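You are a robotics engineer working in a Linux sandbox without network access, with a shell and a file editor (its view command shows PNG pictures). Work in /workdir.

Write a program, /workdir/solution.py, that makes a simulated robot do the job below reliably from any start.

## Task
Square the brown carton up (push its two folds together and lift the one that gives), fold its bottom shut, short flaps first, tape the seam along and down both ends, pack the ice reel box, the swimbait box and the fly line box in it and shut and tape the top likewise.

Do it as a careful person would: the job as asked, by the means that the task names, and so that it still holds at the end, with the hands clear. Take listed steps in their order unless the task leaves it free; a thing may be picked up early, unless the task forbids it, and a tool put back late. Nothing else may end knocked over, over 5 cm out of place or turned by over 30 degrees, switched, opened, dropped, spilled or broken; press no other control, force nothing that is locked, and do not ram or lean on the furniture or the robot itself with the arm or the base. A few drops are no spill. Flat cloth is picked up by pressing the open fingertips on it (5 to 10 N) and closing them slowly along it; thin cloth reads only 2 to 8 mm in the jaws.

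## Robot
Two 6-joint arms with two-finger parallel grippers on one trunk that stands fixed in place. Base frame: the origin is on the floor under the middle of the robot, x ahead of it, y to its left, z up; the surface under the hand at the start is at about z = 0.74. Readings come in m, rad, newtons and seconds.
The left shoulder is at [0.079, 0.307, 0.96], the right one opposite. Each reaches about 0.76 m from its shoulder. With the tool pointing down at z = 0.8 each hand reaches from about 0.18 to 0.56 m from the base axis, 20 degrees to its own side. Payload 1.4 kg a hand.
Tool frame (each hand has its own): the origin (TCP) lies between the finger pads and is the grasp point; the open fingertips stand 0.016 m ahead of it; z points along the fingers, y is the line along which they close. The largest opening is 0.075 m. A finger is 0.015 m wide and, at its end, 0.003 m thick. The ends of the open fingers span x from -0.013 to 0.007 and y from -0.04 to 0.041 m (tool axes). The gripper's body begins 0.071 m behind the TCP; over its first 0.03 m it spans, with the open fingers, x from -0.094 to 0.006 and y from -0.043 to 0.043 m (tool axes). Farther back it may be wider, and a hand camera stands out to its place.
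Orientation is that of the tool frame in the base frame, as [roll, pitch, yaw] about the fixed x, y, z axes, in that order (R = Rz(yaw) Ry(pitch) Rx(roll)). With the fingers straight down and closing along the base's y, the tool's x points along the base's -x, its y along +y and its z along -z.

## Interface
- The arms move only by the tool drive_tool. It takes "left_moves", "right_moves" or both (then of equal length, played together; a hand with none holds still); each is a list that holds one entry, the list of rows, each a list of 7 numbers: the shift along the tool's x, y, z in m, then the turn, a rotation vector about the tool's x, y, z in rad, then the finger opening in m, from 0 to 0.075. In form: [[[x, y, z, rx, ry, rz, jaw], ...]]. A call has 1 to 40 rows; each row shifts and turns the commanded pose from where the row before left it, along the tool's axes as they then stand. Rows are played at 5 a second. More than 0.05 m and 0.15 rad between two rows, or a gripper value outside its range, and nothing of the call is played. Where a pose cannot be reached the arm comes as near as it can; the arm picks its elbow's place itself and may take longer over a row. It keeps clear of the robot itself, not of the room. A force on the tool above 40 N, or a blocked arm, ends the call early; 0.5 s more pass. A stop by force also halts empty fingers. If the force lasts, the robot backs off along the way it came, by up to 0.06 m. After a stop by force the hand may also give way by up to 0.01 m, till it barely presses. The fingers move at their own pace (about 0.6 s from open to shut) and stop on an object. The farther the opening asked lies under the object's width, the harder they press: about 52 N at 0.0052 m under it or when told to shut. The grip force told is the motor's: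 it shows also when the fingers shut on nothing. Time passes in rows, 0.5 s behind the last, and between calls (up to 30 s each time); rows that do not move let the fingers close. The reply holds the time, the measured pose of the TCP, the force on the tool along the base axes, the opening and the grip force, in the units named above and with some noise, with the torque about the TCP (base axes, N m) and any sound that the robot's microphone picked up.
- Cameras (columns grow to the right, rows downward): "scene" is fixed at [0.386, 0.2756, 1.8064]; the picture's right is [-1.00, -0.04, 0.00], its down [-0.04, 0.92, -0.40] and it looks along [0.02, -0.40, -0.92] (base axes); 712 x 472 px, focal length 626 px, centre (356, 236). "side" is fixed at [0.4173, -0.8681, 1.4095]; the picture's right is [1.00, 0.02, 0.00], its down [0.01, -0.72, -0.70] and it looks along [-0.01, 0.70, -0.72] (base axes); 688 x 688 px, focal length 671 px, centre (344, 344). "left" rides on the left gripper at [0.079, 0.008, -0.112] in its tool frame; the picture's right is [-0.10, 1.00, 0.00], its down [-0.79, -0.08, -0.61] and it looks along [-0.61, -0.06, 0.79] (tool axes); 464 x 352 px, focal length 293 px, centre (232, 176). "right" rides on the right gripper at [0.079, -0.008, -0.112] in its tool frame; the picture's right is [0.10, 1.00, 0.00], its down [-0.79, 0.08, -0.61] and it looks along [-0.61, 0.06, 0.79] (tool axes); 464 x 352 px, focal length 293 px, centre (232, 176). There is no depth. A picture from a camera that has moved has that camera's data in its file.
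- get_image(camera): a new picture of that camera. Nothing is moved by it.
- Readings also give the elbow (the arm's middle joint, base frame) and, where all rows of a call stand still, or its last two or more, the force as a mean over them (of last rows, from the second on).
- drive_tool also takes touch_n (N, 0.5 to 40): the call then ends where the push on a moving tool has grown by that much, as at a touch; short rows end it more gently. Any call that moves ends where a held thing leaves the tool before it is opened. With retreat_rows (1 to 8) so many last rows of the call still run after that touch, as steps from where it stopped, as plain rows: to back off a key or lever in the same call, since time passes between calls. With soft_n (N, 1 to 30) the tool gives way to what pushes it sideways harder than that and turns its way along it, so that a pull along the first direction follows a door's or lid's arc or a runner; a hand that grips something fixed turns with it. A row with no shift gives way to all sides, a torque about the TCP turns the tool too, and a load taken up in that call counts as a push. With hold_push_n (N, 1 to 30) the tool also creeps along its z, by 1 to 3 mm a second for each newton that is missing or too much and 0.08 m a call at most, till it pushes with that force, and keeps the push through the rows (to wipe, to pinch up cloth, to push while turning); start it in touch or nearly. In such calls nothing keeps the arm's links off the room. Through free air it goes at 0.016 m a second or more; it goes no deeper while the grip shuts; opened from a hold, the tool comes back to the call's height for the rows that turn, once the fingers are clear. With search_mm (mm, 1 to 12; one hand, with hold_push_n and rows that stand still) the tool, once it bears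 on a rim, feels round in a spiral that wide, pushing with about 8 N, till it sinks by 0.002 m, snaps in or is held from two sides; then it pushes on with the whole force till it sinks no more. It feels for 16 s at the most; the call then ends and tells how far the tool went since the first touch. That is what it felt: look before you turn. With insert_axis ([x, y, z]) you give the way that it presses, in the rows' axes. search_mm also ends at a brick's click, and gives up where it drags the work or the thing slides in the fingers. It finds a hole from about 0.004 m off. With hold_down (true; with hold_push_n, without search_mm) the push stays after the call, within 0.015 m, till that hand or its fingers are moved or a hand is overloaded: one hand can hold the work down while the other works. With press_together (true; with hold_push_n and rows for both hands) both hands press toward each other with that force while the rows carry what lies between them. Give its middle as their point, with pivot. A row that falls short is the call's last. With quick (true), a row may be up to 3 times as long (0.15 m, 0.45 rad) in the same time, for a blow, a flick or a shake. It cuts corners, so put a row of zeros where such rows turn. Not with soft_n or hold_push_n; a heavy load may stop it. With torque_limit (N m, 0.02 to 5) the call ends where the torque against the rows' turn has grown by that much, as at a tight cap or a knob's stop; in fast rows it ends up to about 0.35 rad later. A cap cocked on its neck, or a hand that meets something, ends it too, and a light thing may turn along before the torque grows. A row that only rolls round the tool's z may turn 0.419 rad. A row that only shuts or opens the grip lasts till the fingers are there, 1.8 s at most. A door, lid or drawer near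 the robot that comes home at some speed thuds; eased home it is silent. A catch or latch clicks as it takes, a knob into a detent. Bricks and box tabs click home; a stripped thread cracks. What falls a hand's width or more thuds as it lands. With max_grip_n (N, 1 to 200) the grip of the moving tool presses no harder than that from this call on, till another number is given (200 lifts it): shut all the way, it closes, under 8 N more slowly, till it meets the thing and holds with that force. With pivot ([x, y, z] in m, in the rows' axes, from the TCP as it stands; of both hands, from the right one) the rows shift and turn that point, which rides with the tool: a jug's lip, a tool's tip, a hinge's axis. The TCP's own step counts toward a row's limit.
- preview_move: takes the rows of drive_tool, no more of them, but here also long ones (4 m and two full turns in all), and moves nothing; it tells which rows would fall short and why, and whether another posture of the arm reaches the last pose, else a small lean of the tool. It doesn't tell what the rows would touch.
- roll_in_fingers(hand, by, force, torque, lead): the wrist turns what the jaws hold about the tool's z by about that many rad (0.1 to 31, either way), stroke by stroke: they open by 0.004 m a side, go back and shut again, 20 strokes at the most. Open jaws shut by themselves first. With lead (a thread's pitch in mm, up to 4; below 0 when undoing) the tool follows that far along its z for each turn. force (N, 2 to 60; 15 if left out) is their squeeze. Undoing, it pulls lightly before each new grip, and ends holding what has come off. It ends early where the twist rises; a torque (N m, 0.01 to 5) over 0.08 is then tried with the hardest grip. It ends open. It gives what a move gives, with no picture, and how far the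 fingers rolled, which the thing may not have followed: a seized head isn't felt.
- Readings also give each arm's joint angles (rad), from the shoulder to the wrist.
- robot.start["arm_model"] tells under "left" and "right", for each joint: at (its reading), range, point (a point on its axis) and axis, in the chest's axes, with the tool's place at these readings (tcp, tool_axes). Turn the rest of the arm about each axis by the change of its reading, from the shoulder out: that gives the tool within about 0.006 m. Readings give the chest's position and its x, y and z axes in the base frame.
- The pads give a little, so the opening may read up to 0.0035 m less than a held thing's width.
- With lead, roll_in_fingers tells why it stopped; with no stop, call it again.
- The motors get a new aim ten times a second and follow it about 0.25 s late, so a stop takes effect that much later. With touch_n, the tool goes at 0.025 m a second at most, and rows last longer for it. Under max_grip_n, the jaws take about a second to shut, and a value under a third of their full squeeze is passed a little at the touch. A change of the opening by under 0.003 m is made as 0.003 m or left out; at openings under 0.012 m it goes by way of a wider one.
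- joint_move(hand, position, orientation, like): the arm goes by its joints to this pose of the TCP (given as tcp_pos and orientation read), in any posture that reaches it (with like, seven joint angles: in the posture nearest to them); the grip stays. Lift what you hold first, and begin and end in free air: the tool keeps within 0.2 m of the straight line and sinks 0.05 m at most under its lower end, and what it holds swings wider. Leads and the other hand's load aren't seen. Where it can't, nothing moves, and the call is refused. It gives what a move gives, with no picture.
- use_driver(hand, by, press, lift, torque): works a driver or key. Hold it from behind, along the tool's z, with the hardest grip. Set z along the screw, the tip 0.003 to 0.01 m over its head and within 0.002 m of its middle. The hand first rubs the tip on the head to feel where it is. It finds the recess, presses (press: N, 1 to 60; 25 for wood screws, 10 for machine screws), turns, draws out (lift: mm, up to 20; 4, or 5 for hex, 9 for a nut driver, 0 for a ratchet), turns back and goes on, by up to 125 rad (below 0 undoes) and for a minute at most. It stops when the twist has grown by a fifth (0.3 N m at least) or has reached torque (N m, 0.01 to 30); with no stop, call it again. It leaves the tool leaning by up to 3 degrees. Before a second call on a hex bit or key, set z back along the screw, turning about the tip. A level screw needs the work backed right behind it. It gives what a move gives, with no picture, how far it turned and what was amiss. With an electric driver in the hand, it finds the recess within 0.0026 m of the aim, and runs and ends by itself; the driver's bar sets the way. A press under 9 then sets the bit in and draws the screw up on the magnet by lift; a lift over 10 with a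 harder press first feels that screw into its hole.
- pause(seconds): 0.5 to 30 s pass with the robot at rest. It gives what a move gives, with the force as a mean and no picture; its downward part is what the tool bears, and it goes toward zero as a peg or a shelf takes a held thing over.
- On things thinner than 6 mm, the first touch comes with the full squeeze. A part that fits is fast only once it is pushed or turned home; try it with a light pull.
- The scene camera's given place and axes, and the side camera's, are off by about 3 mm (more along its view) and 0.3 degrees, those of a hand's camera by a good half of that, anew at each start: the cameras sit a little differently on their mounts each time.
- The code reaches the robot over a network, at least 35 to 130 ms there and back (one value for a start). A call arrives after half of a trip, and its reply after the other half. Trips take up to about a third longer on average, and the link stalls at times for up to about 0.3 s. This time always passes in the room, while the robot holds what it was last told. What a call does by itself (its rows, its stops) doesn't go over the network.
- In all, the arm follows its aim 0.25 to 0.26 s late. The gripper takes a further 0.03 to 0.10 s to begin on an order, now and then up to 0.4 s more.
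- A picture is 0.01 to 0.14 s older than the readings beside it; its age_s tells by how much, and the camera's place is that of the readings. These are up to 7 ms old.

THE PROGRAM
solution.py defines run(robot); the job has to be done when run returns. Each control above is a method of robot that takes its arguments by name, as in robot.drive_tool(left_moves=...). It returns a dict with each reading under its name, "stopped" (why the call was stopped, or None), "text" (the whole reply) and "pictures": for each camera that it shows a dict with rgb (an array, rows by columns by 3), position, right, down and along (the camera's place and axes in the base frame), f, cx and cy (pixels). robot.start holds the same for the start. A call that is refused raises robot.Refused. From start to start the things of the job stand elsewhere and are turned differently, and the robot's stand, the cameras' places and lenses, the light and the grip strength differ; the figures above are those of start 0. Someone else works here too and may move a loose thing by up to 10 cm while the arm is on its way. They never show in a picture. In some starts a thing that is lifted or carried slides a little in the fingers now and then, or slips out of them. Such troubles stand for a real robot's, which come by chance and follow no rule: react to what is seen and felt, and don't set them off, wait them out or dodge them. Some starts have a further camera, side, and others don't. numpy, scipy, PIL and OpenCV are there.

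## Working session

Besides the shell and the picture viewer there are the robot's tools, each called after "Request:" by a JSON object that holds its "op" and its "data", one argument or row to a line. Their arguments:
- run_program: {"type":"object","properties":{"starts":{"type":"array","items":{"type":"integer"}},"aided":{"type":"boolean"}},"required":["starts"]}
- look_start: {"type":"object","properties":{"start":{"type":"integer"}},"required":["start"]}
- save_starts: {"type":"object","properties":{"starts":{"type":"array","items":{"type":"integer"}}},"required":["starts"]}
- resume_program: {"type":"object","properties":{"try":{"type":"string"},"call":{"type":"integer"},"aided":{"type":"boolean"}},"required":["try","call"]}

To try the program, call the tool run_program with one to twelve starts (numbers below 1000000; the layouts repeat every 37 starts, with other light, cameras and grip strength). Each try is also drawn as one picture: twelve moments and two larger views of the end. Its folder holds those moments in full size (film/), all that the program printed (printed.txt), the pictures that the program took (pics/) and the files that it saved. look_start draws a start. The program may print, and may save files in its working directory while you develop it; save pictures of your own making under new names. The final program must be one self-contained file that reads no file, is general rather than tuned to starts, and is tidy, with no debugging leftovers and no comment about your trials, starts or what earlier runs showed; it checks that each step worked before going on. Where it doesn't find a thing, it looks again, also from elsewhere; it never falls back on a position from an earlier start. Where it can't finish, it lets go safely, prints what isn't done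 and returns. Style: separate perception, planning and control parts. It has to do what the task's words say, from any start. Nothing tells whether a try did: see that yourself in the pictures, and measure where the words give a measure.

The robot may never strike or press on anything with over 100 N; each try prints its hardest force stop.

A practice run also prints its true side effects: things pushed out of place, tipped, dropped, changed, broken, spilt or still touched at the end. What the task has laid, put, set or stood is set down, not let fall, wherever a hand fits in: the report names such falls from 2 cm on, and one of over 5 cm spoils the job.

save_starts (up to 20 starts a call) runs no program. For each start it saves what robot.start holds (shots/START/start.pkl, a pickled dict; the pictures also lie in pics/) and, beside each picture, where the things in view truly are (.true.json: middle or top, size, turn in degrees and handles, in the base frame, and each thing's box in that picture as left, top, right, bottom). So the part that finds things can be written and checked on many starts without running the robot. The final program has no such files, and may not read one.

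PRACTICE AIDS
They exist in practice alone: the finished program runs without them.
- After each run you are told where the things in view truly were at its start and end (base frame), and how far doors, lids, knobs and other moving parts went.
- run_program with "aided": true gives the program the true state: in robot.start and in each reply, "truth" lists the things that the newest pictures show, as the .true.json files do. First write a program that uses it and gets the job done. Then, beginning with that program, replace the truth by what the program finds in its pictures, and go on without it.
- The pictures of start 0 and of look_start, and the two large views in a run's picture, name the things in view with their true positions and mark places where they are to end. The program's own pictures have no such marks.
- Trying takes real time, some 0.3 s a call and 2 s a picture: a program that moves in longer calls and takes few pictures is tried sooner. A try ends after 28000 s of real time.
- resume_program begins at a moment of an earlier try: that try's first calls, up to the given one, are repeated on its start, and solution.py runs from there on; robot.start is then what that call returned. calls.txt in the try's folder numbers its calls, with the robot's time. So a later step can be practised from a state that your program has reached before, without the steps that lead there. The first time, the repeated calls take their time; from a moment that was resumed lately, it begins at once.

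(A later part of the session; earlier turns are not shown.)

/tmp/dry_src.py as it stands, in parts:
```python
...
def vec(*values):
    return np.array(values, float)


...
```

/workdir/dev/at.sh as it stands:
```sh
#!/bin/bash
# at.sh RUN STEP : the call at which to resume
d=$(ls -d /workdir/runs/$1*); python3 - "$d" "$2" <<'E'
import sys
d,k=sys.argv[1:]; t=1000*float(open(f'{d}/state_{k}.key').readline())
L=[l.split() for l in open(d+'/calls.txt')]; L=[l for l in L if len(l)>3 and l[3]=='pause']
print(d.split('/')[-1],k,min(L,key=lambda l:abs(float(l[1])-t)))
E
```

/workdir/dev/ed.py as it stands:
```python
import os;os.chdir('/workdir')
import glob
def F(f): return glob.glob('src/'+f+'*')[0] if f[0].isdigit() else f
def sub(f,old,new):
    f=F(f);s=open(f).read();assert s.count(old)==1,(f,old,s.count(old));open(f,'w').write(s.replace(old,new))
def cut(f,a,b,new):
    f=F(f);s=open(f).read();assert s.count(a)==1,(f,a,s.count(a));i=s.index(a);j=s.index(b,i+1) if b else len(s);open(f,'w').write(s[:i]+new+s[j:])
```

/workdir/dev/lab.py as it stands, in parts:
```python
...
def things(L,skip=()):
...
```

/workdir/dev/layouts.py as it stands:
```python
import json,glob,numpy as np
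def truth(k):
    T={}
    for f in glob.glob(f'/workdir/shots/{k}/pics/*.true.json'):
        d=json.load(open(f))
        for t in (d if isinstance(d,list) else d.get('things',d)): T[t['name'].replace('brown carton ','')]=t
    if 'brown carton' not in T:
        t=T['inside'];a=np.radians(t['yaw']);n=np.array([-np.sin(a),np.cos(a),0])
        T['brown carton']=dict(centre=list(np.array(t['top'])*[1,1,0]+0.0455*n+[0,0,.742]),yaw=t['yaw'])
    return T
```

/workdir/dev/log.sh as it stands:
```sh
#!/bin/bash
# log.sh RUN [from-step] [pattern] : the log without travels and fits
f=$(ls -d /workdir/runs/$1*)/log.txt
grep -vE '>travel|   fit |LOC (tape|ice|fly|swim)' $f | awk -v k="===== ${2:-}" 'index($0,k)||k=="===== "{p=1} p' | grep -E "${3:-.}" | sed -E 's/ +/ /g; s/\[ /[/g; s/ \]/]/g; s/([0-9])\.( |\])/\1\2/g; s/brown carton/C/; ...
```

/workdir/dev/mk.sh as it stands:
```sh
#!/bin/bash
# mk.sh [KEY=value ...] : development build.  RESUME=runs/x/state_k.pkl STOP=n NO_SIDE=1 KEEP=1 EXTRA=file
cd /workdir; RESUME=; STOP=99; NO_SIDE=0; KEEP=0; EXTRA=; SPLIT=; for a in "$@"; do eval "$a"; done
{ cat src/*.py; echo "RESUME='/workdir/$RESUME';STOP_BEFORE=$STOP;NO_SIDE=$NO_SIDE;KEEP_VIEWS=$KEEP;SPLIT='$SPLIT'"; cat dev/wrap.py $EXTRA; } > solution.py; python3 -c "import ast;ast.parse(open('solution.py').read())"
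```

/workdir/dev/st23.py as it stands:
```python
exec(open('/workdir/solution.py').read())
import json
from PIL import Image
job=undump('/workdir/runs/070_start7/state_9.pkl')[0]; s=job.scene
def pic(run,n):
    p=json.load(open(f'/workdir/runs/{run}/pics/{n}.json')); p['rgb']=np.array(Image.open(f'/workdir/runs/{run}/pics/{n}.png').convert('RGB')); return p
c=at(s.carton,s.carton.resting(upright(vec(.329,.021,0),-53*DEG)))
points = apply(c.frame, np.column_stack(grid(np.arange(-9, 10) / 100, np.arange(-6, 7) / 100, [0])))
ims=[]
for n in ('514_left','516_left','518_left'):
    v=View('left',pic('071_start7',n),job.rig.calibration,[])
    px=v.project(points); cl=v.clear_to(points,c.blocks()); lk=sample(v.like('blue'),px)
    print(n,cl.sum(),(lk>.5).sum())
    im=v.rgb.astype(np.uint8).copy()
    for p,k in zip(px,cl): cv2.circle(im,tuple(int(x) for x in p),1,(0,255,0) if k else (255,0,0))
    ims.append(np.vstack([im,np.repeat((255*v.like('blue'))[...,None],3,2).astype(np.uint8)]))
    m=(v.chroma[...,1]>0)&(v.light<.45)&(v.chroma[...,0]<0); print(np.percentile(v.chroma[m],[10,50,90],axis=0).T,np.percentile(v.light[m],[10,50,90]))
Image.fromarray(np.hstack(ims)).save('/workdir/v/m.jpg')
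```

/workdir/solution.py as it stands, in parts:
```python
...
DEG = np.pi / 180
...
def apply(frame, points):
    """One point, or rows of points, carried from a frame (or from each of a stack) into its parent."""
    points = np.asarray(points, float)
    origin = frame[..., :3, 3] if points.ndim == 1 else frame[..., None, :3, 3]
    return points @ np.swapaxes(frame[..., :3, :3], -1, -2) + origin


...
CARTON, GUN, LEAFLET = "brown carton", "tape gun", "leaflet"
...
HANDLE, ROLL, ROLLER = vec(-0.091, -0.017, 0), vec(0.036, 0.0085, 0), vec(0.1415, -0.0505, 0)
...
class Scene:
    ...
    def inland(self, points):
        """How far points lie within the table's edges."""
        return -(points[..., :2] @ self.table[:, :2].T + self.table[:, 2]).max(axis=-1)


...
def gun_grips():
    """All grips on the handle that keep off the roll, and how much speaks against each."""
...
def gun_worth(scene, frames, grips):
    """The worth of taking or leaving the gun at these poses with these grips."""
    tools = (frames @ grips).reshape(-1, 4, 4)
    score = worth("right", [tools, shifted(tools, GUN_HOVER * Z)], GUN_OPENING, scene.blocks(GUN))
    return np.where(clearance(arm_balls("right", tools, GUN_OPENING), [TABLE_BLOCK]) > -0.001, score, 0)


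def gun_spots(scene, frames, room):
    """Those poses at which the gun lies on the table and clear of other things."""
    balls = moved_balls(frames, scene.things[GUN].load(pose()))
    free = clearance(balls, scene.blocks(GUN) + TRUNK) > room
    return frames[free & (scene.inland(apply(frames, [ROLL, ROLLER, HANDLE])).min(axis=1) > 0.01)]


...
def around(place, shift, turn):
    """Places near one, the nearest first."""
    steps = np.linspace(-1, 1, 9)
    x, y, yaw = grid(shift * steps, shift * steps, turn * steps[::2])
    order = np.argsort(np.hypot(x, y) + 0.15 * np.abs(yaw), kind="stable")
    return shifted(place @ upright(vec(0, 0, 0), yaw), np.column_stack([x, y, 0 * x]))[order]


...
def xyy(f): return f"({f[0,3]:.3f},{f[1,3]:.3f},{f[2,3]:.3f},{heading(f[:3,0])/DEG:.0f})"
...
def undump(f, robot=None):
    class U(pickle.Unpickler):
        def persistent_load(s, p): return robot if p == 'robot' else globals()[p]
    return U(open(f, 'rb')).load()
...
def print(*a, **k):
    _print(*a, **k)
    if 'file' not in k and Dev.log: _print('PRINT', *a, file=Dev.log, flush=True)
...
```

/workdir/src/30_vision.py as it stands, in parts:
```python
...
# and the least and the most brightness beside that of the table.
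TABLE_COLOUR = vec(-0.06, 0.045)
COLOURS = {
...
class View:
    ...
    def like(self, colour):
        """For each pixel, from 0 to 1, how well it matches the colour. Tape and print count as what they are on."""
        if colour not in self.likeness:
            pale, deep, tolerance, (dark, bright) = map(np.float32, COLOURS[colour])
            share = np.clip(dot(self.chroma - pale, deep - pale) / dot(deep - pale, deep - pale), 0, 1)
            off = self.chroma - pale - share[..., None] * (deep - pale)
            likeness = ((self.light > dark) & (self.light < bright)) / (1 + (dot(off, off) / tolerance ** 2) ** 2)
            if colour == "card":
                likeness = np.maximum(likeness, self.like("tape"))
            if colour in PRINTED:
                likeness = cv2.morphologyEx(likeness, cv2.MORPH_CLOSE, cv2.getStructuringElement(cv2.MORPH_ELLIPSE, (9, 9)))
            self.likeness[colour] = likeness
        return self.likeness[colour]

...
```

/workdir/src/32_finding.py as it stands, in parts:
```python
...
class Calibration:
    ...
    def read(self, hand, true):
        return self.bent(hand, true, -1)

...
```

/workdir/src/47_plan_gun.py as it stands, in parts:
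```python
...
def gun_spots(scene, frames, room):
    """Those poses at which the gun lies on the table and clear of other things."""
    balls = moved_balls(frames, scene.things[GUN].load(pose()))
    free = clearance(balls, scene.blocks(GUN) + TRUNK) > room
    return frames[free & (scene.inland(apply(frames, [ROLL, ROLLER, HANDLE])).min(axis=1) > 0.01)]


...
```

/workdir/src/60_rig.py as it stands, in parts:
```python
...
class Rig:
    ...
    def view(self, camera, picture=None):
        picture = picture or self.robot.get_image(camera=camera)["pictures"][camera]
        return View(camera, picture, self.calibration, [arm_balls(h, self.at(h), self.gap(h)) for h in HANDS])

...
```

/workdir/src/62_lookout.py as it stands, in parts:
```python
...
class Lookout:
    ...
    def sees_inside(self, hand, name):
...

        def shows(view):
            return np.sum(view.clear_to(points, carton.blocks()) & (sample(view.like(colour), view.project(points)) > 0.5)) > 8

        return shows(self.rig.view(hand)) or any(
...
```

View /workdir/v/m.jpg

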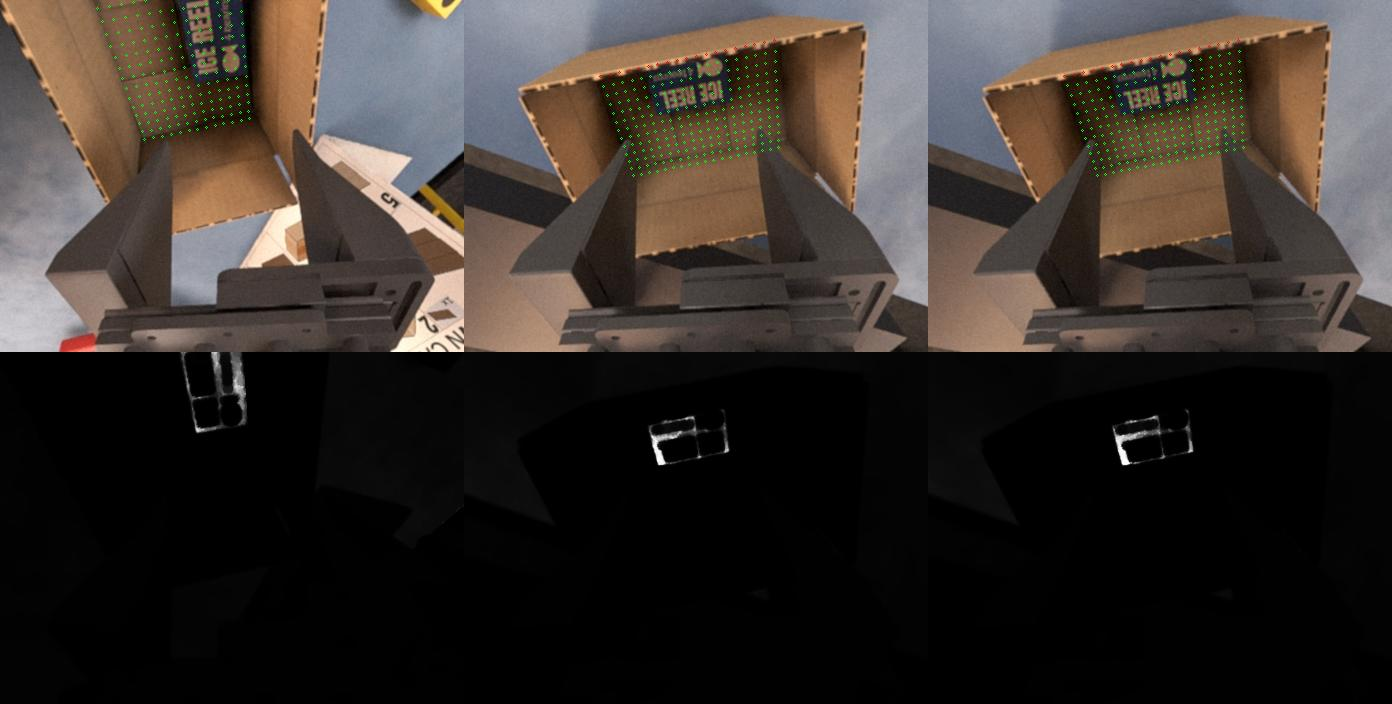

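```bash
cd /workdir; cat > /tmp/e.py <<'EOF'
exec(open('dev/ed.py').read())
sub('30','''cv2.getStructuringElement(cv2.MORPH_ELLIPSE, (9, 9)))
''','''cv2.getStructuringElement(cv2.MORPH_ELLIPSE, (9, 9)))
                likeness[ndimage.binary_fill_holes(likeness > 0.4) & (likeness <= 0.4)] = 0.8
''')
sub('30','''TABLE_COLOUR = vec(-0.06, 0.045)''','''TABLE_COLOUR, TINT_IN_CARTON = vec(-0.06, 0.045), vec(0.18, -0.25)''')
sub('62','''        def shows(view):
''','''        def shows(view):
            view.chroma -= TINT_IN_CARTON
''')
EOF
python3 /tmp/e.py; dev/mk.sh; sed -i 's/    px=v.project(points)/    v.chroma-=TINT_IN_CARTON;px=v.project(points)/' dev/st23.py; python3 dev/st23.py | grep left
```

```text
514_left 173 56
516_left 228 34
518_left 228 34
```

Request:
{"op": "resume_program", "data": {
  "try": "070_start7",
  "call": 413,
  "aided": true
}}

```text
start 7: the program ran to its end; ended at 1192 s after 257 calls; force stops 0; side effects: none; picture: runs/072_start7/film.png
truly, at the start (base frame, m): ice reel box middle [0.281, 0.12, 0.76], turned 81.0 degrees; brown carton inside top [0.281, -0.25, 0.818], turned -47.0 degrees; swimbait box middle [0.391, 0.06, 0.755], turned -91.0 degrees; fly line box middle [0.483, 0.015, 0.757], turned 31.0 degrees; brown carton back wall middle [0.416, -0.329, 0.751], turned to 178.0 degrees (shut 90.0, open 0.0); brown carton back bottom flap middle [0.351, -0.39, 0.751], turned to 0.0 degrees (shut 90.0, open 0.0); brown carton right wall middle [0.44, -0.355, 0.744], turned to 2.0 degrees (shut 90.0, open 0.0); brown carton right bottom flap middle [0.378, -0.413, 0.744], turned to -0.0 degrees (shut 90.0, open 0.0); brown carton back top flap middle [0.481, -0.268, 0.751], turned to 0.0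 degrees (shut 90.0, open 0.0); brown carton front bottom flap middle [0.249, -0.28, 0.742], turned to 0.0 degrees (shut 90.0, open 0.0); brown carton left wall middle [0.29, -0.194, 0.748], turned to 2.0 degrees (shut 90.0, open 0.0); brown carton right top flap middle [0.502, -0.296, 0.744], turned to -0.0 degrees (shut 90.0, open 0.0); brown carton left bottom flap middle [0.228, -0.252, 0.748], turned to 0.0 degrees (shut 90.0, open 0.0); brown carton front top flap middle [0.378, -0.159, 0.742], turned to 0.0 degrees (shut 90.0, open 0.0); brown carton left top flap middle [0.352, -0.136, 0.748], turned to 0.0 degrees (shut 90.0, open 0.0); red tape gun middle [0.364, -0.596, 0.769], turned 10.0 degrees
truly, at the end (base frame, m): brown carton middle [0.366, -0.243, 0.792], turned 140.0 degrees; brown carton front top flap middle [0.391, -0.214, 0.843], turned to 90.3 degrees (shut 90.0, open 0.0)
truly, parts that move: brown carton back wall turns from 90 (shut) to 0 (open) degrees: 178 at the start, 91.1 to 178 on the way, 91.1 at the end; brown carton back bottom flap turns from 90 (shut) to 0 (open) degrees: 0 at the start, 0 to 90.3 on the way, 90 at the end; brown carton right wall turns from 90 (shut) to 0 (open) degrees: 2 at the start, 2 to 88.9 on the way, 88.9 at the end; brown carton right bottom flap turns from 90 (shut) to 0 (open) degrees: -0 at the start, -0 to 90 on the way, 89.7 at the end; brown carton back top flap turns from 90 (shut) to 0 (open) degrees: 0 at the start, -1.1 to 90.3 on the way, 90.3 at the end; brown carton front bottom flap turns from 90 (shut) to 0 (open) degrees: 0 at the start, 0 to 90.3 on the way, 90 at the end; brown carton left wall turns from 90 (shut) to 0 (open) degrees: 2 at the start, 2 to 88.9 on the way,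 88.9 at the end; brown carton right top flap turns from 90 (shut) to 0 (open) degrees: -0 at the start, -1.4 to 125.3 on the way, 90 at the end
state 070_start7/state_9.pkl 0.001
trying again: the arms find no way to move the tape gun
trying again: the arms find no way to move the tape gun
trying again: the arms find no way to move the tape gun
trying again: the arms find no way to move the tape gun
FAILED 15 putting the tape gun back ^^^^^^^^
  File "solution.py", line 2303, in achieve
    raise Stuck("too many attempts have failed")
<run_path>.Stuck: too many attempts have failed
```

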